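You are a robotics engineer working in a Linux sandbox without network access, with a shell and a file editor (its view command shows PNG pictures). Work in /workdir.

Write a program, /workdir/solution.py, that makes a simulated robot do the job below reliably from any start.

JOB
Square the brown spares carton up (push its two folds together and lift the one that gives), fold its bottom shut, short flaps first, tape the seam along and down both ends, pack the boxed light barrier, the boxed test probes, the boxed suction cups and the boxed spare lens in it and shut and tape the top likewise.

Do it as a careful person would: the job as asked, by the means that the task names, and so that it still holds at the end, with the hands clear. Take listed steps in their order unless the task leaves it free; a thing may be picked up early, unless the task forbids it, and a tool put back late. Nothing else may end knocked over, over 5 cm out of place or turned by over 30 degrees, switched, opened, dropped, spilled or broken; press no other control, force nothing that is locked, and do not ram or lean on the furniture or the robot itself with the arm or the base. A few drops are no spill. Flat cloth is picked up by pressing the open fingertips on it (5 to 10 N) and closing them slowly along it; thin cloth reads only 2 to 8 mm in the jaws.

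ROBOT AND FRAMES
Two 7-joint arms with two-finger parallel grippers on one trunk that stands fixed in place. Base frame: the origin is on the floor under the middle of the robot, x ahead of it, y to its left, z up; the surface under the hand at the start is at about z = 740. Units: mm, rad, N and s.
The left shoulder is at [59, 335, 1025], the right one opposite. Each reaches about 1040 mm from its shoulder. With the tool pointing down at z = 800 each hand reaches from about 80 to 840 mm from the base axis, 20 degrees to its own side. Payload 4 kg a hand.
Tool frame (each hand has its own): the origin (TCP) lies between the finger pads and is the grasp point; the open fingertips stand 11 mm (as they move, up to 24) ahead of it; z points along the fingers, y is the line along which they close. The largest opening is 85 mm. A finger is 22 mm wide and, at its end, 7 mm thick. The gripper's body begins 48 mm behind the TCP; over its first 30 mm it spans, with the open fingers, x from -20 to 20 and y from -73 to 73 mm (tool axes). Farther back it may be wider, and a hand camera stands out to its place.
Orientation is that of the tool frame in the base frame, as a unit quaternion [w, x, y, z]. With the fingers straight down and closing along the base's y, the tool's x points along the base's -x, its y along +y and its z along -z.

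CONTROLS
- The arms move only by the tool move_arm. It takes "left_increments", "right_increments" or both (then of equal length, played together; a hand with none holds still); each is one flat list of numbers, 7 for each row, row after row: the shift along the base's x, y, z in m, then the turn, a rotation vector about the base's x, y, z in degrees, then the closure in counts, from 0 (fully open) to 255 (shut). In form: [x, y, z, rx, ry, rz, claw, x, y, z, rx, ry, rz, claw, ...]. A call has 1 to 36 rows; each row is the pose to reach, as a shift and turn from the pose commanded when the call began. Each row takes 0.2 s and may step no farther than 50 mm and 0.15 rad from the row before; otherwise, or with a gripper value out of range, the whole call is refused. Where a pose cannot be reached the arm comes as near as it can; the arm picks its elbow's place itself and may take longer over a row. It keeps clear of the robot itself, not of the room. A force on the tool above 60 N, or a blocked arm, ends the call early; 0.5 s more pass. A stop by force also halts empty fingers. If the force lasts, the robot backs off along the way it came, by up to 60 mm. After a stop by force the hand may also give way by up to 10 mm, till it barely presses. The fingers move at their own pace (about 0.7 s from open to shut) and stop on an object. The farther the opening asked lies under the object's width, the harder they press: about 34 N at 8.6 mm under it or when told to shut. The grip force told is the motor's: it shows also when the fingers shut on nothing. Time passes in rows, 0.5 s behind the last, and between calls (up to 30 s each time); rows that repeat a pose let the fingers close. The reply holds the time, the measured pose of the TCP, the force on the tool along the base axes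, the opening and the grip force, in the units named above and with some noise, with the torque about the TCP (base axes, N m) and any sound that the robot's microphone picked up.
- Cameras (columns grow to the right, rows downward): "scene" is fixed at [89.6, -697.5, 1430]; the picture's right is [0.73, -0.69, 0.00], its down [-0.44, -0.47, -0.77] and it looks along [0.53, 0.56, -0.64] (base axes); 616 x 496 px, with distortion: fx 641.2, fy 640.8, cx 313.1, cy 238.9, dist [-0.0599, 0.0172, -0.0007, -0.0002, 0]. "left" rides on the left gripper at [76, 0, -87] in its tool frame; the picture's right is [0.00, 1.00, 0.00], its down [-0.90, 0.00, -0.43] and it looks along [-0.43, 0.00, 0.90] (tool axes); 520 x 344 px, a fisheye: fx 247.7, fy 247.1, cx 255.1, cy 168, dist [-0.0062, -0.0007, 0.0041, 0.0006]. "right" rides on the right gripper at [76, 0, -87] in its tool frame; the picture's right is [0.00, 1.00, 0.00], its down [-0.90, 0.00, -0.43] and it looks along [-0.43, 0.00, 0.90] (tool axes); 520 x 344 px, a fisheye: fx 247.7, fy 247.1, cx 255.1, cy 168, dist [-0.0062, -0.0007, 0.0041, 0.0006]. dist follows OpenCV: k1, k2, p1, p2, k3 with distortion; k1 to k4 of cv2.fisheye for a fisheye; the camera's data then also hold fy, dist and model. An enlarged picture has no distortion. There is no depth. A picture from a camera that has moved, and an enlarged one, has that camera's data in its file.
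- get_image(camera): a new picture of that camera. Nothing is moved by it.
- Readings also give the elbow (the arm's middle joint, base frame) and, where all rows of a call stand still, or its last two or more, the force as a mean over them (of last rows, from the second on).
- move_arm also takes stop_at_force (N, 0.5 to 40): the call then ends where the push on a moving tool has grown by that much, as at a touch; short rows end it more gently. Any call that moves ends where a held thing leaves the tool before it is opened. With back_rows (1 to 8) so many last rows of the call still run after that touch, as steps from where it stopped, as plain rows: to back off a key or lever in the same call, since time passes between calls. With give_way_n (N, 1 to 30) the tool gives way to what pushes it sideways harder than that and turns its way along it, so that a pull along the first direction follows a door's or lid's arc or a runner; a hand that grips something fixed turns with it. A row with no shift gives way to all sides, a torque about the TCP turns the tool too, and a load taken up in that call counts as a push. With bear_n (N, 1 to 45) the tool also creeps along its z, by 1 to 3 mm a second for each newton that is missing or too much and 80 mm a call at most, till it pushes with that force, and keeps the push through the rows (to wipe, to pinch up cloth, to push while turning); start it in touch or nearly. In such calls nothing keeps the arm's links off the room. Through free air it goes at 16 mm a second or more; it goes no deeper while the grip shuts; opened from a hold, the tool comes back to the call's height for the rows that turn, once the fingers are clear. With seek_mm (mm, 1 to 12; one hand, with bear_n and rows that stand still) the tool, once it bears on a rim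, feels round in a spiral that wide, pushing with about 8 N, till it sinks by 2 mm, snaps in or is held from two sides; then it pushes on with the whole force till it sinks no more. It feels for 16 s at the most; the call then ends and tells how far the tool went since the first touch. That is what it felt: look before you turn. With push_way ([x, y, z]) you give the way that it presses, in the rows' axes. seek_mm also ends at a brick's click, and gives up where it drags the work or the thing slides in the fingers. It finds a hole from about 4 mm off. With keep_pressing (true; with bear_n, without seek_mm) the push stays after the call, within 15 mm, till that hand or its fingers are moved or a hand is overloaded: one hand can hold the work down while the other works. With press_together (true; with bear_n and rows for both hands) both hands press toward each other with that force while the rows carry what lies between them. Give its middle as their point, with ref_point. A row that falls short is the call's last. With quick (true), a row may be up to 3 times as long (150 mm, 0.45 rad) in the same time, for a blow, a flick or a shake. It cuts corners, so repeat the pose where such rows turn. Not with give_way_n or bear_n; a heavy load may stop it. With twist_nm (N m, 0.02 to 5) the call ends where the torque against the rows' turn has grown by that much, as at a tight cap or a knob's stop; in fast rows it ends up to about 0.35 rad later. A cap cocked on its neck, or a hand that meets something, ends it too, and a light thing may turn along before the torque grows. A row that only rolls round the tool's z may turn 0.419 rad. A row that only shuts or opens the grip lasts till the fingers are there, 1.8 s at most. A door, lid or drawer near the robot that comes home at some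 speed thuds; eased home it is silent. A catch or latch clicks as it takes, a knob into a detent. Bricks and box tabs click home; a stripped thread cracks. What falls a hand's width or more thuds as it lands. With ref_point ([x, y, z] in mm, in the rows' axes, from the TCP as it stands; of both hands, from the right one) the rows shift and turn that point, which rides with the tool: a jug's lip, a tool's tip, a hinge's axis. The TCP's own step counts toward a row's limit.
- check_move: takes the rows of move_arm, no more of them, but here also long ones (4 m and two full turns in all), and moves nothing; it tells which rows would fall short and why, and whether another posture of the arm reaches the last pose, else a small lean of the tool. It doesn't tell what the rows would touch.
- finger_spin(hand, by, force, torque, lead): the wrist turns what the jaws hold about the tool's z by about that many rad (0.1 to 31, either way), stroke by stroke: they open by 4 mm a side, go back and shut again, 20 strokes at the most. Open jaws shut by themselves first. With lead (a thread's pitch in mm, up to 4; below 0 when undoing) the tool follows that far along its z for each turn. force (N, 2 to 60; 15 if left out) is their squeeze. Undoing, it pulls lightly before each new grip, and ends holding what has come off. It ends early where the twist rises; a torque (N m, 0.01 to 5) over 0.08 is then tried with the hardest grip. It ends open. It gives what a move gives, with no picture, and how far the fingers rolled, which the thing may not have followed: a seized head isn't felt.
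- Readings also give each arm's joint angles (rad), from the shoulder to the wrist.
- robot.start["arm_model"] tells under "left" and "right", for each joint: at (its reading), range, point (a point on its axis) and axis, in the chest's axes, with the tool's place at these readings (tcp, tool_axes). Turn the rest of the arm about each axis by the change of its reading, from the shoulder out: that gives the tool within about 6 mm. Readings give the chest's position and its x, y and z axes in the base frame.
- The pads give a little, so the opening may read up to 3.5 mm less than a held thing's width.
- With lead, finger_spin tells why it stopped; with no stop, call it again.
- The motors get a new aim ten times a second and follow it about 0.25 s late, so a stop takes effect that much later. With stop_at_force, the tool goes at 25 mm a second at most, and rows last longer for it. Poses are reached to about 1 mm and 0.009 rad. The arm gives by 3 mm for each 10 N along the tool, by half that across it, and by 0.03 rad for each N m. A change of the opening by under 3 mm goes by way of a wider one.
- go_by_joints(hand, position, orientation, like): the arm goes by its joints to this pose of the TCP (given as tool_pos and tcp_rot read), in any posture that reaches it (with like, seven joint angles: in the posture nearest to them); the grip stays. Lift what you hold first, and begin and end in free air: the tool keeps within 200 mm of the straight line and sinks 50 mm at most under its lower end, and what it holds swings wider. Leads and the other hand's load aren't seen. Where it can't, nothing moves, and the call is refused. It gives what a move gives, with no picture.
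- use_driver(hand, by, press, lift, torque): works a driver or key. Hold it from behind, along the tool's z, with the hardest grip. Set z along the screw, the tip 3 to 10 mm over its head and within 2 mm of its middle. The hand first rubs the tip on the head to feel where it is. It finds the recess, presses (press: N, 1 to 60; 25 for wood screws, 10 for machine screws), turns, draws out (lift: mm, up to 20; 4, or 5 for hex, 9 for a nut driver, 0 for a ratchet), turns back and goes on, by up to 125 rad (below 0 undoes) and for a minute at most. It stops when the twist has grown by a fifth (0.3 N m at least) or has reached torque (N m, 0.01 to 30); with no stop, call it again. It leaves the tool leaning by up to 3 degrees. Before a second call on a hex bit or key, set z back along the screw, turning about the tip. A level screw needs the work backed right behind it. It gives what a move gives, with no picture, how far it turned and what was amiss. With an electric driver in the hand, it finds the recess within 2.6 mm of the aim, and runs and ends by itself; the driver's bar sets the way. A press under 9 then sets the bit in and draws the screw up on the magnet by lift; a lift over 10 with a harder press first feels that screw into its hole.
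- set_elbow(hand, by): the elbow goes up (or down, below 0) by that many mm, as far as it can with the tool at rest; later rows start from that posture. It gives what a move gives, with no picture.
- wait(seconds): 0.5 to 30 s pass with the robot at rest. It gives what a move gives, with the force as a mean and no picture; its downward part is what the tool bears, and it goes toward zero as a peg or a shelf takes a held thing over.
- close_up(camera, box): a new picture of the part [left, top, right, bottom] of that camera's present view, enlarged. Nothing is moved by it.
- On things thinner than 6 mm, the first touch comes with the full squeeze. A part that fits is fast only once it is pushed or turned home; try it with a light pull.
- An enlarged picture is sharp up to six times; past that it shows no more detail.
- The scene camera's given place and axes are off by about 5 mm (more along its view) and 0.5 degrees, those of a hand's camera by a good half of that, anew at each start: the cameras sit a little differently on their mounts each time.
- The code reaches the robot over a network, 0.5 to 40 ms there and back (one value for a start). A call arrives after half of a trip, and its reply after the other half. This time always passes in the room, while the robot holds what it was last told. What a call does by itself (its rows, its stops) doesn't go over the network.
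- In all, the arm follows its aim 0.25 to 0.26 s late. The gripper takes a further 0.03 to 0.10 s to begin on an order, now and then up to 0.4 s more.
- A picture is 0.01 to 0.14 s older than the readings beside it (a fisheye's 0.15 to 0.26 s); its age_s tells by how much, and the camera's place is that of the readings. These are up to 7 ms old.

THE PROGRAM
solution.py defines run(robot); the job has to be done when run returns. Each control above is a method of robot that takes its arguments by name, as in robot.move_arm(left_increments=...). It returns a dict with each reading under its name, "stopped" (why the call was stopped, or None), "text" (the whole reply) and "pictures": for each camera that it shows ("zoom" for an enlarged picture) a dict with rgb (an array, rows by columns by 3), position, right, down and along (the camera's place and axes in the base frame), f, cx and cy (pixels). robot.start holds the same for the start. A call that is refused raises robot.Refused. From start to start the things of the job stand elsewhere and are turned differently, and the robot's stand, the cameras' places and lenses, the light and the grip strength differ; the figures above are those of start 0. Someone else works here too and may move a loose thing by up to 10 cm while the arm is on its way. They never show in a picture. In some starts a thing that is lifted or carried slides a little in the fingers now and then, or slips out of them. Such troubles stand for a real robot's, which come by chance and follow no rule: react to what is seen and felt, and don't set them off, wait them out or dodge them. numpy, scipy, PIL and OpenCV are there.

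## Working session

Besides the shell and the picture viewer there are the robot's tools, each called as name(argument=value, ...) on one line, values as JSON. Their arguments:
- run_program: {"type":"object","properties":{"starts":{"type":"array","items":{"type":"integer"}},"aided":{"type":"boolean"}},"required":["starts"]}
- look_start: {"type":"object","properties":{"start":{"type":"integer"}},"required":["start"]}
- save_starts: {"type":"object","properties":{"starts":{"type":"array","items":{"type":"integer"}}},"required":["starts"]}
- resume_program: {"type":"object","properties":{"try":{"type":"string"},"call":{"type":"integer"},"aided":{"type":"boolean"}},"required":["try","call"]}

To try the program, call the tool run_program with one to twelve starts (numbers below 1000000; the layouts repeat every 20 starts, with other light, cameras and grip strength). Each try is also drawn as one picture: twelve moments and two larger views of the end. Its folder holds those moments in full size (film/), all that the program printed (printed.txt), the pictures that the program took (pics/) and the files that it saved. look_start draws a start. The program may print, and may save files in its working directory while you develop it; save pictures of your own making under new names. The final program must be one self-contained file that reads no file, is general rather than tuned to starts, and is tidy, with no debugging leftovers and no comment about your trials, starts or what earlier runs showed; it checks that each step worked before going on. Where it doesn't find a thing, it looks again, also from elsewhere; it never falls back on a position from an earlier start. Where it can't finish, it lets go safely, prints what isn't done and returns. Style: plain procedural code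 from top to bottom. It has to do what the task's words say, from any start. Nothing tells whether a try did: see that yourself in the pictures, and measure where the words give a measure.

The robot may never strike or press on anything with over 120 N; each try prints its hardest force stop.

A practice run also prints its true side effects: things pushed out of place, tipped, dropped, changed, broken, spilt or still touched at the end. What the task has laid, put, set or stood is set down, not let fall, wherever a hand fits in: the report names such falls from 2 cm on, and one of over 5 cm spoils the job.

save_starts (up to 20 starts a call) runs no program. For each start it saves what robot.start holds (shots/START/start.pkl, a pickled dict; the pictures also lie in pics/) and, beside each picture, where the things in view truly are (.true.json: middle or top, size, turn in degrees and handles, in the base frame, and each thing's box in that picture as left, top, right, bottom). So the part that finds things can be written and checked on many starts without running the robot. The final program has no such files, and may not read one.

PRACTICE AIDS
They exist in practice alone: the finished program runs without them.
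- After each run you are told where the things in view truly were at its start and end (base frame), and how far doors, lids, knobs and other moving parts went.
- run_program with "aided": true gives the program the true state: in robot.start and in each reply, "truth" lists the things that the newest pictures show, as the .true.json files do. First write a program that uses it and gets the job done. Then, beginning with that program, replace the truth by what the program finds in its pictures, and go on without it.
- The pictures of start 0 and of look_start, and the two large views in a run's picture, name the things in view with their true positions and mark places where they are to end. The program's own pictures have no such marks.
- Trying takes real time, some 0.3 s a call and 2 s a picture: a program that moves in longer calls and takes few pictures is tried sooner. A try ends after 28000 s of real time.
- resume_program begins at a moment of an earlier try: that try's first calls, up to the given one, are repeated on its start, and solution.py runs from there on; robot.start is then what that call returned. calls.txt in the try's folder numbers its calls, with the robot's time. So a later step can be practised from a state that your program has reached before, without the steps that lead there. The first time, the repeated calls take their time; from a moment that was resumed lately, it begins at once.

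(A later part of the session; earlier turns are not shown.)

```bash
cd /workdir; ls; wc -l prog/*; cat mk.sh; cat prog/a_core.py
```

```text
__pycache__
mk.sh
mock.py
mont.py
pics
prog
res.sh
runs
shots
solution.py
src
start0
t.py
u.py
v
variant.cnt
  321 prog/a_core.py
  235 prog/b_vision.py
  712 prog/c_steps.py
   24 prog/x1.py
   15 prog/x2.py
   60 prog/z_dev.py
 1367 total
#!/bin/bash
# usage: mk.sh file...   -> concatenates prog/ files into solution.py
cd /workdir/prog; cat "$@" > ../solution.py; python3 -m py_compile ../solution.py
"""Squares the brown spares carton up, tapes its bottom, packs four boxes and tapes its top.

Poses are 4 x 4 matrices in mm. A carton's frame has its origin in the middle of the walls,
y along the seam (to the robot's left), x away from the robot and z up.
"""

from types import SimpleNamespace

import cv2
import numpy as np
from scipy.optimize import minimize
from scipy.spatial.transform import Rotation

X, Y, Z = np.eye(3)
BASE = np.eye(4)
HANDS = ("left", "right")
TABLE = 740.0

rig = SimpleNamespace(robot=None, reply=None, aim={}, claw={}, camera_error={}, sounds=[])


class Failure(Exception):
    """A step did not work."""


# ---------------------------------------------------------------- geometry

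def unit(vector):
    vector = np.asarray(vector, float)
    return vector / np.linalg.norm(vector)


def sin(degrees):
    return np.sin(np.radians(degrees))


def cos(degrees):
    return np.cos(np.radians(degrees))


def at(x=0.0, y=0.0, z=0.0):
    pose = np.eye(4)
    pose[:3, 3] = x, y, z
    return pose


def rotated(rotation):
    pose = np.eye(4)
    pose[:3, :3] = rotation
    return pose


def turn(axis, degrees):
    return rotated(cv2.Rodrigues(unit(axis) * np.radians(degrees))[0])


def aimed(fingers, camera):
    """The tool's orientation with the fingers along one direction, the camera toward another."""
    z = unit(fingers)
    x = unit(camera - z * np.dot(camera, z))
    return rotated(np.c_[x, np.cross(z, x), z])


def spot(pose):
    return pose[:3, 3].copy()


def heading(pose):
    return np.degrees(np.arctan2(pose[1, 0], pose[0, 0]))


def apart(first, second):
    return np.linalg.norm(spot(first) - spot(second))


def wrapped(degrees, period=360):
    return (degrees + period / 2) % period - period / 2


def placed(pose, points):
    return np.asarray(points, float) @ pose[:3, :3].T + pose[:3, 3]


def rotation_between(first, second):
    return Rotation.from_matrix(second[:3, :3] @ first[:3, :3].T).as_rotvec()


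def blend(first, second, share):
    rotation = Rotation.from_rotvec(share * rotation_between(first, second)).as_matrix()
    return at(*(spot(first) + share * (spot(second) - spot(first)))) @ rotated(rotation @ first[:3, :3])


def sweep(first, last, step):
    return np.linspace(first, last, int(np.ceil(abs(last - first) / step)) + 1)


# ---------------------------------------------------------------- the arms

def measured(hand):
    w, x, y, z = rig.reply[hand + "_tcp_rot"]
    return at(*rig.reply[hand + "_tool_pos"]) @ rotated(Rotation.from_quat([x, y, z, w]).as_matrix())


def force(hand):
    return np.array(rig.reply[hand + "_wrist_force"])


def opening(hand):
    return rig.reply[hand + "_grip_width"]


def set_opening(hand, width):
    """The fingers go to this width (mm) during the hand's next move."""
    rig.claw[hand] = int(np.clip(round(3 * (85 - width)), 0, 255))


def take_reply(reply):
    rig.reply = reply
    for line in reply["text"].splitlines():
        if line.startswith("heard:"):
            rig.sounds += [sound.strip() for sound in line[6:].split(",")]


def connect(robot):
    rig.robot, rig.reply, rig.sounds = robot, robot.start, []
    for hand in HANDS:
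        rig.aim[hand], rig.camera_error[hand] = measured(hand), np.zeros(3)
        set_opening(hand, opening(hand))


def rows_between(first, second, step, swing):
    """Rows (a pose for each hand) that lead from one set of poses to another."""
    count = 1
    for hand in second:
        angle = np.linalg.norm(rotation_between(first[hand], second[hand]))
        count = max(count, int(np.ceil(max(apart(first[hand], second[hand]) / step, angle / swing) - 1e-6)))
    return [{hand: blend(first[hand], second[hand], k / count) for hand in second}
            for k in range(1, count + 1)]


def send_rows(rows, options):
    """Plays up to 36 rows and returns how many of them were reached."""
    increments = {}
    for hand in rows[0]:
        start = rig.aim[hand]
        increments[hand + "_increments"] = [
            float(value) for row in rows
            for value in (*(spot(row[hand]) - spot(start)) / 1000,
                          *np.degrees(rotation_between(start, row[hand])), rig.claw[hand])]
    take_reply(rig.robot.move_arm(**increments, **options))
    stop = rig.reply["stopped"] or "".join(
        line for line in rig.reply["text"].splitlines() if "out of reach" in line)
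    for hand in rows[0]:
        rig.aim[hand] = measured(hand) if stop else rows[-1][hand]
    if stop: log('   stop:', stop[:170], 'F', force('left'), force('right'))  #dev
    return (int(stop.split("row ")[1].split()[0].strip(":,")) - 1, stop) if stop else (len(rows), "")


def move(left=None, right=None, frame=BASE, step=45.0, swing=0.14, touch=None):
    """Moves the hands together through poses given in a frame.

    step is the length of a row in mm, one for all poses or one for each. With touch (N) the
    move ends where the hand meets that force; whether it did is returned.
    """
    paths = {hand: np.reshape(poses, (-1, 4, 4))
             for hand, poses in zip(HANDS, (left, right)) if poses is not None}
    count = max(len(path) for path in paths.values())
    rows, last = [], rig.aim
    for index, length in enumerate(np.broadcast_to(step, count)):
        goal = {hand: frame @ path[min(index, len(path) - 1)] for hand, path in paths.items()}
        rows += rows_between(last, goal, length, swing)
        last = goal
    setbacks = 0
    while rows:
        reached, stop = send_rows(rows[:36], {"stop_at_force": touch} if touch else {})
        rows = rows[reached:]
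        if "as much as was asked" in stop:
            return True
        if stop:
            setbacks += 1
            if setbacks > 2 or not ("left the tool" in stop or "out of reach" in stop):
                raise Failure(stop)
            rows = rows_between(rig.aim, rows[0], 45.0, 0.14) + rows[1:]
    return False


def move_one(hand, poses, **options):
    return move(**{hand: poses}, **options)


def grip(hand, width):
    set_opening(hand, width)
    move_one(hand, rig.aim[hand])


def press(hand, way, wanted, softness, unloaded=0.0):
    """Shifts a hand along a way until it pushes with the wanted force; softness is in mm for each N."""
    start = rig.aim[hand]
    for _ in range(6):
        missing = wanted + (force(hand) - unloaded) @ way
        if abs(missing) < 0.25 * wanted:
            return spot(rig.aim[hand]) - spot(start)
        move_one(hand, [at(*way * np.clip(missing * softness, -4, 4)) @ rig.aim[hand]] * 3)
        log('   press', hand, missing, force(hand))  #dev
    raise Failure(f"the {hand} hand finds nothing to press on")


def raise_elbow(hand):
    take_reply(rig.robot.set_elbow(hand=hand, by=400))
    if "out of reach" in rig.reply["text"]:
        rig.aim[hand] = measured(hand)


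# The left arm's joints with all readings zero; the right arm is its mirror image.
JOINT_POINTS = np.array([[60, 330, 896.5], [60, 335.4, 1024.9], [60, 341.8, 1235.3], [60, 335.4, 1445.6],
                         [60, 329, 1654.1], [60, 328.9, 1760], [60, 328.7, 1927.4]])
JOINT_AXES = np.array([-Z, Y, Z, Y, Z, Y, Z])
JOINT_LIMITS = np.array([3.054, 2.199, 3.054, 2.531, 3.054, 2.042, 3.054])


def side_of(hand):
    return 1 if hand == "left" else -1


def forward_kinematics(hand, angles):
    """The tool's pose, and each joint's point and axis."""
    side = side_of(hand)
    chain, points, axes = np.eye(4), [], []
    for point, axis, angle in zip(JOINT_POINTS * (1, side, 1), JOINT_AXES * (side, 1, side), angles):
        points.append(placed(chain, point))
        axes.append(chain[:3, :3] @ axis)
        chain = chain @ at(*point) @ turn(axis, np.degrees(angle)) @ at(*-point)
    return chain @ at(60, 328.7 * side, 2069.5) @ turn(Z, 180), np.array(points), np.array(axes)


def joints_after(hand, poses):
    """The joint angles that the arm would have after these poses, were there no limits."""
    angles = np.array(rig.reply[hand + "_joint angles"])
    last = rig.aim
    for pose in poses:
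        for row in rows_between(last, {hand: pose}, 40.0, 0.15):
            for _ in range(2):
                tool, points, axes = forward_kinematics(hand, angles)
                error = np.r_[(spot(row[hand]) - spot(tool)) / 300, rotation_between(tool, row[hand])]
                jacobian = np.r_[np.cross(axes, spot(tool) - points).T / 300, axes.T]
                angles += jacobian.T @ np.linalg.solve(jacobian @ jacobian.T + 0.003 * np.eye(6), error)
        last = {hand: pose}
    return angles


def roll_needed(hand, goal):
    """The roll about the fingers that leads to the goal within the last joint's range, and that joint's angle there."""
    start = rig.aim[hand]
    swing = Rotation.align_vectors([goal[:3, 2]], [start[:3, 2]])[0].as_matrix() @ start[:3, :3]
    roll = np.degrees(np.arctan2(goal[:3, 0] @ swing[:, 1], goal[:3, 0] @ swing[:, 0]))
    last_joint = np.degrees(joints_after(hand, [at(*spot(goal)) @ rotated(swing)])[6])
    wanted = wrapped(last_joint + side_of(hand) * roll)
    return side_of(hand) * (wanted - last_joint), wanted


def travel(left=None, right=None, frame=BASE):
    """Takes the hands through free air to any orientation: first a roll, then a straight move."""
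    goals = {hand: frame @ pose for hand, pose in zip(HANDS, (left, right)) if pose is not None}
    rolls = {hand: roll_needed(hand, goal)[0] for hand, goal in goals.items()}
    count = int(np.ceil(max(abs(roll) for roll in rolls.values()) / 23))
    if count > 2:
        move(**{hand: [rig.aim[hand] @ turn(Z, roll * k / count) for k in range(1, count + 1)]
                for hand, roll in rolls.items()}, swing=0.41)
    move(**goals)


def from_shoulder(hand, pose):
    """Where the wrist is, seen from the shoulder."""
    return placed(pose, (0, 0, -309)) - JOINT_POINTS[1] * (1, side_of(hand), 1)


def within_reach(hand, pose):
    """The pose, shifted on its level if the arm would have to stretch or fold too far."""
    wrist = from_shoulder(hand, pose)
    nearest, farthest = np.sqrt(np.maximum(np.array([275, 722]) ** 2 - wrist[2] ** 2, 1))
    radius = np.hypot(*wrist[:2])
    return at(*wrist[:2] * (np.clip(radius, nearest, farthest) / radius - 1)) @ pose


def aloft(hand, pose):
    """The pose, lifted to where the hand clears everything on the table."""
    return within_reach(hand, at(z=max(1040 - spot(pose)[2], 0)) @ pose)


def fly(left=None, right=None):
    """Takes the hands up, across and down to their goals."""
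    goals = {hand: pose for hand, pose in zip(HANDS, (left, right)) if pose is not None}
    if any(apart(rig.aim[hand], goal) > 30 or np.linalg.norm(rotation_between(rig.aim[hand], goal)) > 0.5
           for hand, goal in goals.items()):
        if any(spot(rig.aim[hand])[2] < 1030 for hand in goals):
            move(**{hand: aloft(hand, rig.aim[hand]) for hand in goals})
        travel(**{hand: aloft(hand, goal) for hand, goal in goals.items()})
    if any(not np.allclose(rig.aim[hand], goal, atol=1e-3) for hand, goal in goals.items()):
        move(**goals)


def park(*hands):
    """Takes hands out of the way."""
    places = {"left": at(430, 280, 1120) @ aimed(-Z, Y), "right": at(430, -520, 1120) @ aimed(-Z, X)}
    fly(**{hand: places[hand] for hand in hands})
    for hand in hands:
        untwist(hand)


def untwist(hand):
    """Brings an arm that has wound itself up back to its plain posture."""
    angles = rig.reply[hand + "_joint angles"]
    if angles[1] < -0.1 or abs(angles[2]) > 1.7 or abs(angles[4]) > 1.7 or angles[5] < 0:
        joints('untwist ' + hand)  #dev
        pose = at(430, 300 if hand == "left" else -480, 1150) @ aimed(-Z, X)
        travel(**{hand: pose})
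        x, y, z, w = Rotation.from_matrix(pose[:3, :3]).as_quat()
        take_reply(rig.robot.go_by_joints(hand=hand, position=spot(pose).tolist(), orientation=[w, x, y, z],
                                          like=[0, 0.2, 0, 1.2, 0, 1.7, 0]))
        rig.aim[hand] = measured(hand)
        joints('untwisted t%.0f' % rig.reply['clock'])  #dev
```

```bash
cd /workdir; cat prog/b_vision.py
```

```text
# ---------------------------------------------------------------- seeing

# A thing's frame lies on the table under its middle. Its shape is a list of convex parts.
MAP_CORNER, MAP_CELLS, CELL = np.array([100.0, -840.0]), (200, 340), 4.0
FINGER_ROW = 185


def block(length, width, height, x=0.0, y=0.0, bottom=0.0):
    return np.array([(x + a * length / 2, y + b * width / 2, z)
                     for a in (-1, 1) for b in (-1, 1) for z in (bottom, height)])


def colour_masks(rgb):
    """Tells the pixels apart by their colour, taking the teal table as the reference."""
    red, green, blue = np.log(cv2.GaussianBlur(np.float32(rgb), (0, 0), 0.6) + 4).transpose(2, 0, 1)
    red, blue, light = red - green, blue - green, green - 5.1
    teal = (red < -0.25) & (abs(blue) < 0.14) & (light > -1)
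    if teal.sum() > 3000:
        red, blue, light = [layer - np.median(layer[teal]) for layer in (red, blue, light)]
        red -= 0.42
    grey = (abs(red) < 0.17) & (abs(blue) < 0.13)
    dark = (grey & (light < -0.55)) | (light < -2.3)
    dark[FINGER_ROW:] |= grown(grown(dark[FINGER_ROW:], -2), 11) > 0
    orange = (red > 0.25) & (blue < -0.6) & (light > -0.9)
    masks = {"table": (red < -0.22) & (abs(blue) < 0.15),
             "brown": (red > 0.04) & (red > -0.3 * blue) & (red - blue > 0.25) & ~orange,
             "orange": orange,
             "red": (red > 0.55) & (blue > -0.4),
             "print": (red > 0.36) & (blue > -0.35),
             "blue": blue > 0.18,
             "yellow": (blue < -0.35) & (red > -0.14) & (red < -0.3 * blue),
             "green": (blue < -0.2) & (red < -0.14),
             "white": grey,
             "seen": True}
    return {name: mask & ~dark for name, mask in masks.items()}


def view_of(hand, picture):
    axes = np.array([picture["right"], picture["down"], picture["along"]])
    position = np.array(picture["position"]) + measured(hand)[:3, :3] @ rig.camera_error[hand]
    return SimpleNamespace(picture=picture, axes=axes, position=position, masks=colour_masks(picture["rgb"]))


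def from_above(view, names, height, corner=MAP_CORNER, cells=MAP_CELLS, cell=CELL):
    """Colour masks of a fisheye's view as maps of a level plane: columns along x, rows along y."""
    xs, ys = np.meshgrid(*[corner[axis] + cell * np.arange(cells[axis]) for axis in (0, 1)])
    rays = (np.stack([xs, ys, np.full_like(xs, height)], -1) - view.position) @ view.axes.T
    radius = np.hypot(rays[..., 0], rays[..., 1]) + 1e-9
    angle = np.minimum(np.arctan2(radius, rays[..., 2]), 1.4)
    picture = view.picture
    scale = angle * np.polyval([*picture["dist"][::-1], 1], angle ** 2) / radius
    columns = np.float32(picture["f"] * scale * rays[..., 0] + picture["cx"])
    rows = np.float32(picture["fy"] * scale * rays[..., 1] + picture["cy"])
    return [cv2.remap(np.float32(view.masks[name]), columns, rows, cv2.INTER_LINEAR) for name in names]


def filled(outlines, corner=MAP_CORNER, cells=MAP_CELLS, cell=CELL):
    """A map on which the convex hulls of some sets of points are filled."""
    canvas = np.zeros(cells[::-1], np.uint8)
    for points in outlines:
        hull = cv2.convexHull(np.int32(np.round((points[:, :2] - corner) / cell * 16)))
        cv2.fillConvexPoly(canvas, hull, 1, shift=4)
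    return canvas


def grown(mask, cells):
    size = 2 * abs(int(cells)) + 1
    disc = cv2.getStructuringElement(cv2.MORPH_ELLIPSE, (size, size))
    return (cv2.dilate if cells > 0 else cv2.erode)(np.uint8(mask), disc)


def search(views, colour, parts, region):
    """The pose within a region of the map at which a thing's outline matches its colour best."""
    height = TABLE + max(part[:, 2].max() for part in parts)
    own, table, seen = np.sum([from_above(view, (colour, "table", "seen"), height) for view in views], axis=0)
    own, table = own / np.maximum(seen, 0.5), table / np.maximum(seen, 0.5)
    reach = int(max(np.hypot(part[:, 0], part[:, 1]).max() for part in parts) / CELL) + 6
    best, pose = -1.0, None
    for yaw in range(-180, 180, 10):
        inside = filled([placed(turn(Z, yaw), part) for part in parts], -reach * CELL, (2 * reach + 1,) * 2)
        around = grown(inside, 6) - grown(inside, 1)
        match = (cv2.filter2D(own, -1, np.float32(inside / inside.sum() - around / around.sum()))
                 * cv2.filter2D(table, -1, np.float32(around / around.sum())) * region)
        row, column = np.unravel_index(match.argmax(), match.shape)
        if match[row, column] > best:
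            best, pose = match[row, column], at(*(MAP_CORNER + CELL * np.array([column, row])), TABLE) @ turn(Z, yaw)
    return pose


def fit(view, colour, shape, guess, form=()):
    """Fits a thing's silhouette to a view, starting from a guess at its pose.

    shape gives the thing's parts; its arguments, if any, are fitted too, starting from form.
    The answer's quality, from 0 to 1, tells how well the silhouette's edge follows the colour's.
    """
    height = TABLE + max(part[:, 2].max() for part in shape(*form))

    def pose_at(values):
        return at(*values[:2]) @ guess @ turn(Z, values[2])

    def silhouette(values):
        rays = [placed(pose_at(values), part) - view.position for part in shape(*values[3:])]
        return [view.position + ray * (height - view.position[2]) / ray[:, 2:] for ray in rays]

    values = np.array([0.0, 0.0, 0.0, *form])
    extent = np.vstack(silhouette(values))[:, :2]
    cell = max(np.ptp(extent, axis=0).max() / 300, 0.5)
    window = extent.min(0) - 60, tuple(np.int32((np.ptp(extent, axis=0) + 120) / cell)), cell
    own, table, seen = from_above(view, (colour, "table", "seen"), height, *window)
    weight = own - table - 0.25 * (seen - own - table)
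    for spread in (10, 2):
        values = minimize(lambda values: -cv2.sumElems(weight * filled(silhouette(values), *window))[0], values,
                          method="Nelder-Mead",
                          options={"initial_simplex": np.r_[[values], values + spread * np.eye(len(values))],
                                   "xatol": 0.15, "fatol": np.inf}).x
    inside = filled(silhouette(values), *window)
    near, far = 1.5 / cell, 7.5 / cell
    inner, outer = grown(inside, -near) - grown(inside, -far), grown(inside, far) - grown(inside, near)
    quality = (own * inner).sum() / max((seen * inner).sum(), 0.6 * inner.sum(), 1) - (own * outer).sum() / max(outer.sum(), 1)
    return SimpleNamespace(pose=pose_at(values), form=values[3:], quality=quality)


def share_of(view, colour, part, pose):
    """How much of a part's top shows a colour."""
    window = spot(pose)[:2] - 200, (200, 200), 2.0
    mask, = from_above(view, [colour], spot(pose)[2] + part[:, 2].max(), *window)
    return mask[filled([placed(pose, part)], *window) > 0].mean()


def flat_carton():
    return [block(241, 337, 8)]


def lying_carton(angle):
    """The carton on a long wall, its short walls at an angle to the table."""
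    return [np.r_[block(242, 205, 0, y=70 * cos(angle)),
                  block(242, 205, 0, y=-70 * cos(angle)) + (6 + 140 * abs(sin(angle))) * Z]]


def standing_carton(height):
    def shape(angle):
        return [np.vstack([block(0, 205, height, side * 72.5 * sin(angle), side * 70 * cos(angle)) for side in (1, -1)])]
    return shape


def half_shut_carton(middle):
    """The standing carton with its short flaps down and its long flaps up."""
    return lambda: [block(145, 205, middle + 49), *[block(3, 198, middle + 121, side * 71) for side in (1, -1)]]


def tape_gun():
    """The gun's red parts: the hub of its roll, and its handle."""
    hub = np.array([(35.5 + 35.5 * cos(angle), 10.8 + 35.5 * sin(angle), 55) for angle in range(0, 360, 15)])
    return [hub, block(128, 21, 42, -88, -17, 16)]


# ---------------------------------------------------------------- finding things

CAMERA = at(76, 0, -87) @ turn(Y, -11.5)


def eye(point, distance, camera, gaze=-Z):
    """The tool's pose that has a point in the middle of the view that the fingers leave free."""
    return at(*point) @ aimed(gaze, camera) @ at(z=-distance) @ np.linalg.inv(CAMERA)


def snapshot(hand):
    take_reply(rig.robot.wait(seconds=0.5))
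    return view_of(hand, rig.robot.get_image(camera=hand)["pictures"][hand])


def survey(hands, shift=0):
    """Views of the table from high above."""
    views = []
    for hand in hands:
        set_opening(hand, 85)
    for x, camera in ((530, -X), (400, X)):
        fly(**{hand: eye((x, (170 if hand == "left" else -400) + shift, TABLE), 480, camera) for hand in hands})
        views += [snapshot(hand) for hand in hands]
    return views


def refit(view, thing):
    """Updates a thing's pose from a view if it is seen well there."""
    found = fit(view, thing.colour, thing.shape, thing.pose, thing.form)
    dev_fit(thing, found, view)  #dev
    if found.quality > 0.5:
        thing.pose, thing.form = found.pose, found.form
    return found.quality > 0.5


def seek(views, thing):
    """Sets a thing's pose to its best match in some views; of two like ends, the one nearer its old turn."""
    pose = search(views, thing.colour, thing.shape(*thing.form), bench.region)
    reversed_ = thing is not bench.gun and abs(wrapped(heading(pose) - heading(thing.pose))) > 90
    thing.pose = pose @ turn(Z, 180 * reversed_)


def locate(hand, thing, viewpoint):
    """Looks at a thing from a viewpoint, a function of its pose, until it is seen where it was expected."""
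    shifts = [0, -150 * side_of(hand), 100 * side_of(hand)]
    for _ in range(7):
        fly(**{hand: within_reach(hand, viewpoint(thing.pose))})
        view, expected = snapshot(hand), thing.pose
        if not refit(view, thing):
            seek([view], thing)
            if not refit(view, thing):
                if not shifts:
                    break
                thing.pose = expected
                seek(survey([hand], shifts.pop(0)), thing)
                continue
        if apart(thing.pose, expected) < 25 and abs(wrapped(heading(thing.pose) - heading(expected))) < 15:
            return view
    raise Failure(f"the {thing.name} is not found")


def calibrate(hand, thing):
    """Finds how far a hand's camera sits from its given place by looking at one thing from three sides."""
    top = max(part[:, 2].max() for part in thing.shape()) * Z
    for _ in range(2):
        equations, places = [], []
        for camera, gaze in ((-Y, -Z), (Y, -Z), (Y, (0, -0.6, -1))):
            view = locate(hand, thing, lambda pose: eye(spot(pose) + top, 240, camera, gaze))
            ray = spot(thing.pose) + top - view.position
            effect = (np.eye(3) - np.outer(ray / ray[2], Z))[:2] @ measured(hand)[:3, :3]
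            equations.append(np.c_[np.eye(2), -effect])
            places.append(spot(thing.pose)[:2])
        answer, misfit = np.linalg.lstsq(np.vstack(equations), np.hstack(places), rcond=None)[:2]
        log('   calibrated', hand, answer, np.sqrt(misfit))  #dev
        if np.abs(answer[2:]).max() < 14 and misfit.sum() < 16:
            rig.camera_error[hand] = answer[2:]
            return
```

```bash
cd /workdir; sed -n 1,420p prog/c_steps.py
```

```text
# ---------------------------------------------------------------- the bench and the plan

bench = SimpleNamespace()

UPSIDE_DOWN, UPRIGHT, ON_SIDE = 121.5, 54.0, 73.0


def new_box(name, colour, size, along, floor, lean, offset):
    """A box, its place in the carton (along the seam, and how high) and how it is held."""
    return SimpleNamespace(name="boxed " + name, colour=colour, size=size, shape=lambda: [block(*size)], form=(),
                           pose=BASE, along=along, floor=floor, lean=lean, offset=offset)


def footprint(thing):
    return filled([placed(thing.pose, part) for part in thing.shape(*thing.form)])


def map_points(mask):
    return MAP_CORNER + CELL * np.argwhere(mask)[:, ::-1]


def find_things():
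    bench.boxes = [new_box("light barrier", "blue", (90, 46, 32), -47, 7.5, 25, 14),
                   new_box("test probes", "yellow", (70, 42, 26), 42, 7.5, 0, -12),
                   new_box("suction cups", "green", (80, 40, 34), -47, 39.5, 25, 14),
                   new_box("spare lens", "white", (66, 48, 40), 42, 33.5, 0, -12)]
    bench.gun = SimpleNamespace(name="tape gun", colour="red", shape=tape_gun, form=(), pose=BASE)
    bench.carton = SimpleNamespace(name="carton", colour="brown", shape=flat_carton, form=(), pose=BASE)
    bench.held = {}

    views = [view_of(hand, rig.reply["pictures"][hand]) for hand in HANDS]
    move(**{hand: at(z=1130 - spot(rig.aim[hand])[2]) @ rig.aim[hand] for hand in HANDS})
    for hand in HANDS:
        untwist(hand)
    views += survey(HANDS)
    free = grown(grown(np.max([from_above(view, ["table"], TABLE)[0] for view in views], axis=0) > 0.5, -2), 2)
    _, labels, stats, _ = cv2.connectedComponentsWithStats(free)
    free = labels == 1 + stats[1:, cv2.CC_STAT_AREA].argmax()
    bench.region = filled([map_points(free)])
    for thing in (bench.gun, bench.carton, *bench.boxes):
        seek(views, thing)
        dev_fit(thing, SimpleNamespace(pose=thing.pose, form=(), quality=9), None)  #dev
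    movable = filled([placed(bench.gun.pose, part) for part in GUN_OUTLINE])
    for thing in (bench.carton, *bench.boxes):
        movable |= footprint(thing)
    bench.free = grown(grown(free | (grown(movable, 6) & bench.region), 2), -2)

    calibrate("right", bench.gun)
    calibrate("left", min(bench.boxes, key=lambda box: apart(box.pose, at(430, 150, TABLE))))
    park("left")
    look_at_flat()
    plan_places()


def look_at_flat():
    """Finds the flat carton, its frame turned so that the printed wall, over the fold that gives, is on the right."""
    carton = bench.carton
    set_opening("right", 85)
    view = locate("right", carton, lambda pose: eye(spot(pose), 380 + 140 * abs(sin(heading(pose))), X))
    left, right = [share_of(view, "print", block(60, 110, 10, y=y), carton.pose) for y in (70, -70)]
    log('   print', round(left, 3), round(right, 3))  #dev
    carton.pose = carton.pose @ turn(Z, 180 * (left > right))


def plan_places():
    """Chooses where the carton is turned flat, squared up, tipped and taped, clear of the gun and of what stands behind."""
    gun_side = spot(bench.gun.pose)[1] + 69
    square_y, work_y = max(gun_side + 272, -190), max(gun_side + 200, -190)
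    taken = map_points(bench.free == 0)
    behind = taken[(taken[:, 0] > 560) & (taken[:, 1] > square_y - 240) & (taken[:, 1] < square_y + 100)]
    bench.depth = behind[:, 0].min()
    bench.turning = at(min(bench.depth - 225, 470), max(gun_side + 225, square_y - 70), TABLE)
    bench.squaring = at(min(bench.depth - 140, 470), square_y - 70, TABLE)
    bench.tipping = at(482, work_y, TABLE)
    bench.taping = at(450, work_y, TABLE) @ turn(Z, 10)
    log('   plan', bench.depth, *[spot(p)[:2] for p in (bench.turning, bench.squaring, bench.taping)])  #dev


def slides():
    """The poses through which the flat carton is slid to the place where it is squared up."""
    yaw = heading(bench.carton.pose)
    if abs(yaw) < 25:
        return [bench.carton.pose, bench.squaring]
    return [bench.carton.pose, *[bench.turning @ turn(Z, angle) for angle in sweep(yaw, 0, 45)], bench.squaring]


def work_area():
    """The map of where the carton and the hands come down to the height of the boxes."""
    poses = slides()
    outlines = [np.r_[placed(blend(first, second, share), block(280, 380, 0))]
                for first, second in zip(poses[1:], poses[2:]) for share in (0, 0.25, 0.5, 0.75)]
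    outlines += [np.r_[placed(poses[0], block(236, 332, 0)), placed(poses[1], block(280, 380, 0))],
                 placed(bench.squaring, block(280, 440, 0, y=20)), placed(bench.squaring, block(60, 330, 0, y=165)),
                 placed(bench.tipping, block(290, 340, 0)), placed(bench.taping, block(290, 346, 0))]
    return filled(outlines)


# ---------------------------------------------------------------- the boxes

HAND_OUTLINE = np.array([(97, 0, -82), (97, 0, -115), (-53, 0, -82), (-53, 0, -122), (0, 73, -60), (0, -73, -60),
                         (77, 48, -140), (77, -48, -140), (-40, 0, -160)])


def box_grasp(box):
    """The left tool's pose in a box's frame; the camera is toward the frame's -x."""
    return at(box.offset, 0, box.size[2] + 3) @ aimed((-sin(box.lean), 0, -cos(box.lean)), -X)


def handier_end(box, pose):
    """Of a box's two like frames, the one from which the left hand takes it more easily."""
    def trouble(pose):
        tool = pose @ box_grasp(box)
        outline = placed(tool, HAND_OUTLINE)
        in_carton = (np.abs(placed(np.linalg.inv(bench.carton.pose), outline))[:, :2] < (88, 118)).all(axis=1).any()
        reach = np.linalg.norm(from_shoulder("left", at(z=40) @ tool))
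        last_joint = abs(roll_needed("left", within_reach("left", tool))[1])
        return (abs(reach - 520) / 200 + last_joint / 180 + 2 * (last_joint > 165) + 3 * (not 270 < reach < 725)
                + 2 * (outline[:, 0].max() > bench.depth + 30) + 5 * (in_carton and bench.carton.shape is not flat_carton))
    return min((pose, pose @ turn(Z, 180)), key=trouble)


def holds_box(box):
    return abs(opening("left") - box.size[1] + 1) < 4


def take_box(box):
    """Picks a box up with the left hand."""
    for _ in range(4):
        set_opening("left", 85)
        locate("left", box, lambda pose: at(z=95) @ handier_end(box, pose) @ box_grasp(box))
        grasp = min((pose @ box_grasp(box) for pose in (box.pose, box.pose @ turn(Z, 180))),
                    key=lambda tool: np.linalg.norm(rotation_between(rig.aim["left"], tool)))
        box.pose = grasp @ np.linalg.inv(box_grasp(box))
        set_opening("left", box.size[1] + 18)
        move(at(z=32) @ grasp, step=25)
        move(grasp, step=5, touch=6)
        if apart(rig.aim["left"], grasp) < 7:
            grip("left", box.size[1] - 7)
            state('gripped')  #dev
            if holds_box(box):
                bench.held["left"] = box
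                move(at(z=50) @ grasp, step=17)
                if holds_box(box):
                    return
                del bench.held["left"]
        set_opening("left", box.size[1] + 18)
        move([rig.aim["left"]] * 2 + [at(z=95) @ grasp], step=25)
    raise Failure(f"the {box.name} can't be picked up")


def release_box(box):
    grip("left", box.size[1] + 9)
    box.pose = at(z=TABLE - spot(rig.aim["left"] @ np.linalg.inv(box_grasp(box)))[2]) @ rig.aim["left"] @ np.linalg.inv(box_grasp(box))
    del bench.held["left"]


def free_place(box, avoided):
    """The nearest place on the table with room for a box and the fingers round it."""
    taken = (bench.free == 0) | (avoided > 0)
    for other in bench.boxes:
        if other is not box:
            taken |= footprint(other) > 0
    room = cv2.distanceTransform(np.uint8(~taken), cv2.DIST_L2, 5)[~taken] * CELL
    points = map_points(~taken)
    reach = np.linalg.norm(points - JOINT_POINTS[1, :2], axis=1)
    cost = (np.linalg.norm(points - spot(box.pose)[:2], axis=1) + 30 * np.maximum(box.size[0] / 2 + 22 - room, 0)
            + 10 * np.maximum(np.abs(reach - 480) - 150, 0))
    log('   room', room[cost.argmin()], points[cost.argmin()])  #dev
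    return at(*points[cost.argmin()], TABLE) @ rotated(box.pose[:3, :3])


def put_box_down(box, place):
    goal = place @ box_grasp(box)
    move([within_reach("left", at(z=90) @ pose) for pose in (box.pose @ box_grasp(box), goal)] + [at(z=20) @ goal], step=35)
    move(at(z=-6) @ goal, step=5, touch=4)
    release_box(box)
    move([at(z=40) @ goal, within_reach("left", at(z=95) @ goal)], step=[15, 45])
    state('put down')  #dev


def clear_work_area():
    area = work_area()
    for box in bench.boxes:
        if (grown(footprint(box), 1) & area).any():
            park("right")
            take_box(box)
            put_box_down(box, free_place(box, area))
    dev_map(area)  #dev


# ---------------------------------------------------------------- squaring the carton up

def slide(start, goal):
    """Presses on the flat carton with both hands and slides it from one pose to another."""
    between = at(*spot(start)) @ turn(Z, -wrapped(heading(goal) - heading(start)) / 2)
    pads = {"left": at(0, 95, 7) @ aimed((0, -sin(30), -cos(30)), -Y) @ at(11, 0, -20),
            "right": at(0, -95, 10) @ aimed(-Z, X) @ at(z=-20)}
    for hand in HANDS:
        set_opening(hand, 50)
    above = {hand: at(z=25) @ between @ pad for hand, pad in pads.items()}
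    if all(apart(rig.aim[hand], above[hand]) < 100 for hand in HANDS):
        move(**above, step=30)
    else:
        fly(**above)
    move(**pads, frame=between, step=7)
    for hand in HANDS:
        press(hand, -Z, 9, 0.3)
    state('pressed')  #dev
    down = {hand: np.linalg.inv(start) @ rig.aim[hand] for hand in HANDS}
    move(**{hand: [blend(start, goal, share) @ down[hand] for share in sweep(0, 1, 0.1)[1:]] for hand in HANDS}, step=15)
    state('slid')  #dev
    for hand in HANDS:
        set_opening(hand, 54)
    move(**{hand: at(z=27) @ rig.aim[hand] for hand in HANDS}, step=9)


def bring_carton():
    for _ in range(4):
        clear_work_area()
        if spot(rig.aim["left"])[1] < 200:
            park("left")
        planned = bench.carton.pose
        look_at_flat()
        if apart(bench.carton.pose, bench.squaring) < 12 and abs(heading(bench.carton.pose)) < 4:
            return
        if apart(bench.carton.pose, planned) < 10:
            poses = slides()
            for start, goal in zip(poses, poses[1:]):
                slide(start, goal)
            bench.carton.pose = bench.squaring
    raise Failure("the flat carton does not slide")


def left_on_fold(angle, squeeze):
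    """The left fingers' sides against the left fold, leaning away as the carton rises to an angle."""
    lean = np.clip(0.68 * (angle - 45), 0, 34)
    return (at(0, 100 - squeeze + min(angle / 30, 3), 2 + 11 * sin(lean)) @ turn(X, -lean)
            @ at(0, 11, 20) @ aimed(-Z, Y))


def rising_fold(angle, radius=140.0):
    return np.array([0, -100 - radius * cos(angle), 3 + radius * sin(angle)])


def right_on_fold(angle, squeeze):
    """The right fingers' sides against the rising fold; toward the end one finger comes over the roof."""
    depth = np.interp(angle, [0, 45], [7, 10])
    tip = rising_fold(angle) + (-27.5, squeeze - min(angle / 20, 3), -depth)
    return (at(*tip) @ turn(Z, np.interp(angle, [70, 95], [0, 45]))
            @ turn(Y, -np.interp(angle, [45, 70], [0, 24])) @ aimed(-Z, -Y) @ at(11, -27.5, -20))


def open_carton(flat):
    """Pushes the folds together, lifts the right one and bends the carton past square so that it stays."""
    floor = flat @ at(0, 70, 0)
    left, right = left_on_fold(2.4, -20), right_on_fold(2.4, -20)
    for hand in HANDS:
        set_opening(hand, 55)
    fly(floor @ at(z=130) @ left, floor @ at(z=130) @ right)
    for hand in HANDS:
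        raise_elbow(hand)
    move([at(z=15) @ left, left], [at(z=15) @ right, right], floor, step=[45, 8])

    stages = [(2.4, squeeze) for squeeze in (-8, -2, 4, 10, 15, 19, 23, 23, 23)]
    angles = np.r_[np.linspace(2.4, 6, 5)[1:], np.linspace(6, 12, 5)[1:], np.linspace(12, 25, 5)[1:],
                   np.linspace(25, 95, 25)[1:]]
    stages += zip(angles, np.interp(angles, [6, 12, 25, 45, 92], [23, 12, 4, 1.5, 0]))
    move([left_on_fold(*stage) for stage in stages], [right_on_fold(*stage) for stage in stages], floor)
    state('95')  #dev

    if not move(right=at(z=-25) @ right_on_fold(95, 0), frame=floor, touch=6):
        return False
    touch = np.linalg.inv(floor) @ rig.aim["right"]
    log('   touch', spot(touch) - spot(right_on_fold(95, 0)))  #dev
    move(right=at(z=-12) @ touch, frame=floor, step=6)
    left = left_on_fold(95, 0)
    set_opening("left", 62)
    move([at(0, 25, 20) @ left, at(0, 150, 190) @ left], frame=floor, step=[10, 45])
    state('alone')  #dev
    stages = [(angle, np.interp(angle, [110, 134], [12, 8])) for angle in sweep(95, 134, 3.6)]
    stages += [(angle, np.interp(angle, [80, 100, 134], [-1, 4, 8])) for angle in sweep(134, 80, 3.6)]
    path = [at(*(rising_fold(angle) - rising_fold(95) - depth * Z)) @ touch for angle, depth in stages]
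    move(right=path, frame=floor)
    set_opening("right", 62)
    move(right=[at(0, -45, 45) @ path[-1], at(0, -90, 150) @ path[-1]], frame=floor, step=[10, 45])
    return True


def square_up():
    carton = bench.carton
    for _ in range(3):
        bring_carton()
        if open_carton(carton.pose):
            break
    else:
        raise Failure("the carton does not open")
    carton.pose, carton.shape, carton.form = carton.pose @ at(0, 54, 0), lying_carton, (77,)
    set_opening("left", 85)
    locate("left", carton, lambda pose: pose @ eye((0, 0, 70), 390, Y, (0, -sin(30), -cos(30))))
    if not 55 < carton.form[0] < 110:
        raise Failure("the carton does not stay open")
    lying = carton.pose @ at(z=3 + 70 * sin(carton.form[0]))
    tipped, standing = [place @ at(z=UPSIDE_DOWN) for place in (bench.tipping, bench.taping)]
    reach_for_ends(lying)
    carry(lying, tipped, (12, 0, 12), tip=90)
    carry(tipped, standing, (0, 0, 10), skew=6)
    leave_ends(standing)
    carton.pose = bench.taping


# ---------------------------------------------------------------- turning the carton over

def on_end_walls(poses, tilt, gap, skew=0.0):
    """Both hands' paths with the fingertips a gap away from the short walls.

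    tilt turns the hands about the seam's direction; skew turns each with its wall about the vertical.
    """
    return [[pose @ turn(Y, tilt) @ at(0, side * (103 + gap), 0) @ turn(Z, skew)
             @ aimed((0, -side, -1), side * Y) @ at(11, 0, -20) for pose in poses] for side in (1, -1)]


def reach_for_ends(carton):
    for hand in HANDS:
        set_opening(hand, 44)
    fly(*[path[0] for path in on_end_walls([at(z=1030 - spot(carton)[2]) @ carton], 0, 50)])
    for hand in HANDS:
        raise_elbow(hand)
    move(*on_end_walls([at(z=35) @ carton], 0, 35))


def leave_ends(carton):
    move(*on_end_walls([at(z=50) @ carton, at(z=1050 - spot(carton)[2]) @ carton], 0, 45))


def carry(carton, goal, grasp, tip=0, skew=0.0):
    """Takes the carton between the hands and sets it down elsewhere, tipped away from the robot.

    carton and goal are upright frames in its middle before and after; grasp is the point
    between the hands, in the first of them.
    """
    def hands(poses, gap, skew=0.0):
        return on_end_walls([pose @ at(*grasp) for pose in poses], -tip / 2, gap, skew)

    def check_squeeze():
        if (force("left") - force("right")) @ carton[:3, 1] / 2 < 5:
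            raise Failure("the carton is not between the hands")

    for hand in HANDS:
        set_opening(hand, 44)
    move(*[near + shut for near, shut in zip(hands([carton], 22), hands([carton], -10))], step=[45, 5])
    state('squeezed')  #dev
    check_squeeze()
    height = 900 if tip else spot(carton)[2] + 10
    lifted, over = [at(z=height - spot(pose)[2]) @ pose for pose in (carton, goal)]
    path = [lifted] + [blend(lifted, over, share) @ turn(Y, tip * share) for share in sweep(0, 1, 1 / 12 if tip else 0.2)[1:]]
    steps = [20] + [45] * (len(path) - 1) + [20, 5]
    path += [at(z=lift) @ goal @ turn(Y, tip) for lift in (8, -2)]
    move(*hands(path, -10, skew), step=steps)
    state('down')  #dev
    check_squeeze()
    for hand in HANDS:
        set_opening(hand, 48)
    move(*hands(path[-1:], 22, skew), step=6)


def look_down_on_carton(height):
    """Finds the standing carton, whose top is at a height over the table, with the right hand's camera."""
    carton = bench.carton
    carton.shape, carton.form = standing_carton(height), (90,)
    set_opening("right", 85)
    return locate("right", carton, lambda pose: pose @ eye(height * Z, 235, X))


def turn_over():
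    carton = bench.carton
    look_down_on_carton(UPSIDE_DOWN + LID)
    upside_down, on_side, upright = [bench.tipping @ at(z=middle) for middle in (UPSIDE_DOWN, ON_SIDE, UPRIGHT)]
    reach_for_ends(carton.pose @ at(z=UPSIDE_DOWN))
    carry(carton.pose @ at(z=UPSIDE_DOWN), upside_down, (0, 0, 0))
    carry(upside_down, on_side, (-20, 0, 0), tip=90)
    carry(on_side, upright, (-26, 0, 15), tip=90)
    carry(upright, bench.taping @ at(z=UPRIGHT), (0, 0, 26))
    leave_ends(bench.taping @ at(z=UPRIGHT))
    carton.pose = bench.taping


# ---------------------------------------------------------------- packing

def look_into_carton():
    carton = bench.carton
    carton.shape, carton.form = standing_carton(UPRIGHT + 121), (90,)
    set_opening("left", 85)
    return locate("left", carton, lambda pose: pose @ eye((UPRIGHT + 121) * Z, 280, -Y, (0, -0.05, -1)))


def place_in_carton(box):
    return bench.carton.pose @ at(0, box.along, box.floor) @ turn(Z, 90)


def lower_into_carton(box):
    """Sets the held box down on its place in the carton; if it meets something on the way, it is lifted out again."""
    goal = place_in_carton(box) @ box_grasp(box)
    inward = at(*bench.carton.pose[:3, 1] * (16 if box.lean else 0))
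    entry = at(z=UPRIGHT + 140 - box.floor) @ inward @ goal
    fly(entry)
    state('entry')  #dev
    if not holds_box(box):
        return False
    move([at(z=30) @ inward @ goal, at(z=14) @ goal, at(z=-8) @ goal], step=5, touch=4)
    short = spot(rig.aim["left"])[2] - spot(goal)[2]
    log('   short', round(short, 1))  #dev
    state('set', 'left')  #dev
    if short < 12:
        release_box(box)
    move([at(z=25) @ rig.aim["left"], at(z=20) @ entry], step=[8, 20])
    return short < 12
```

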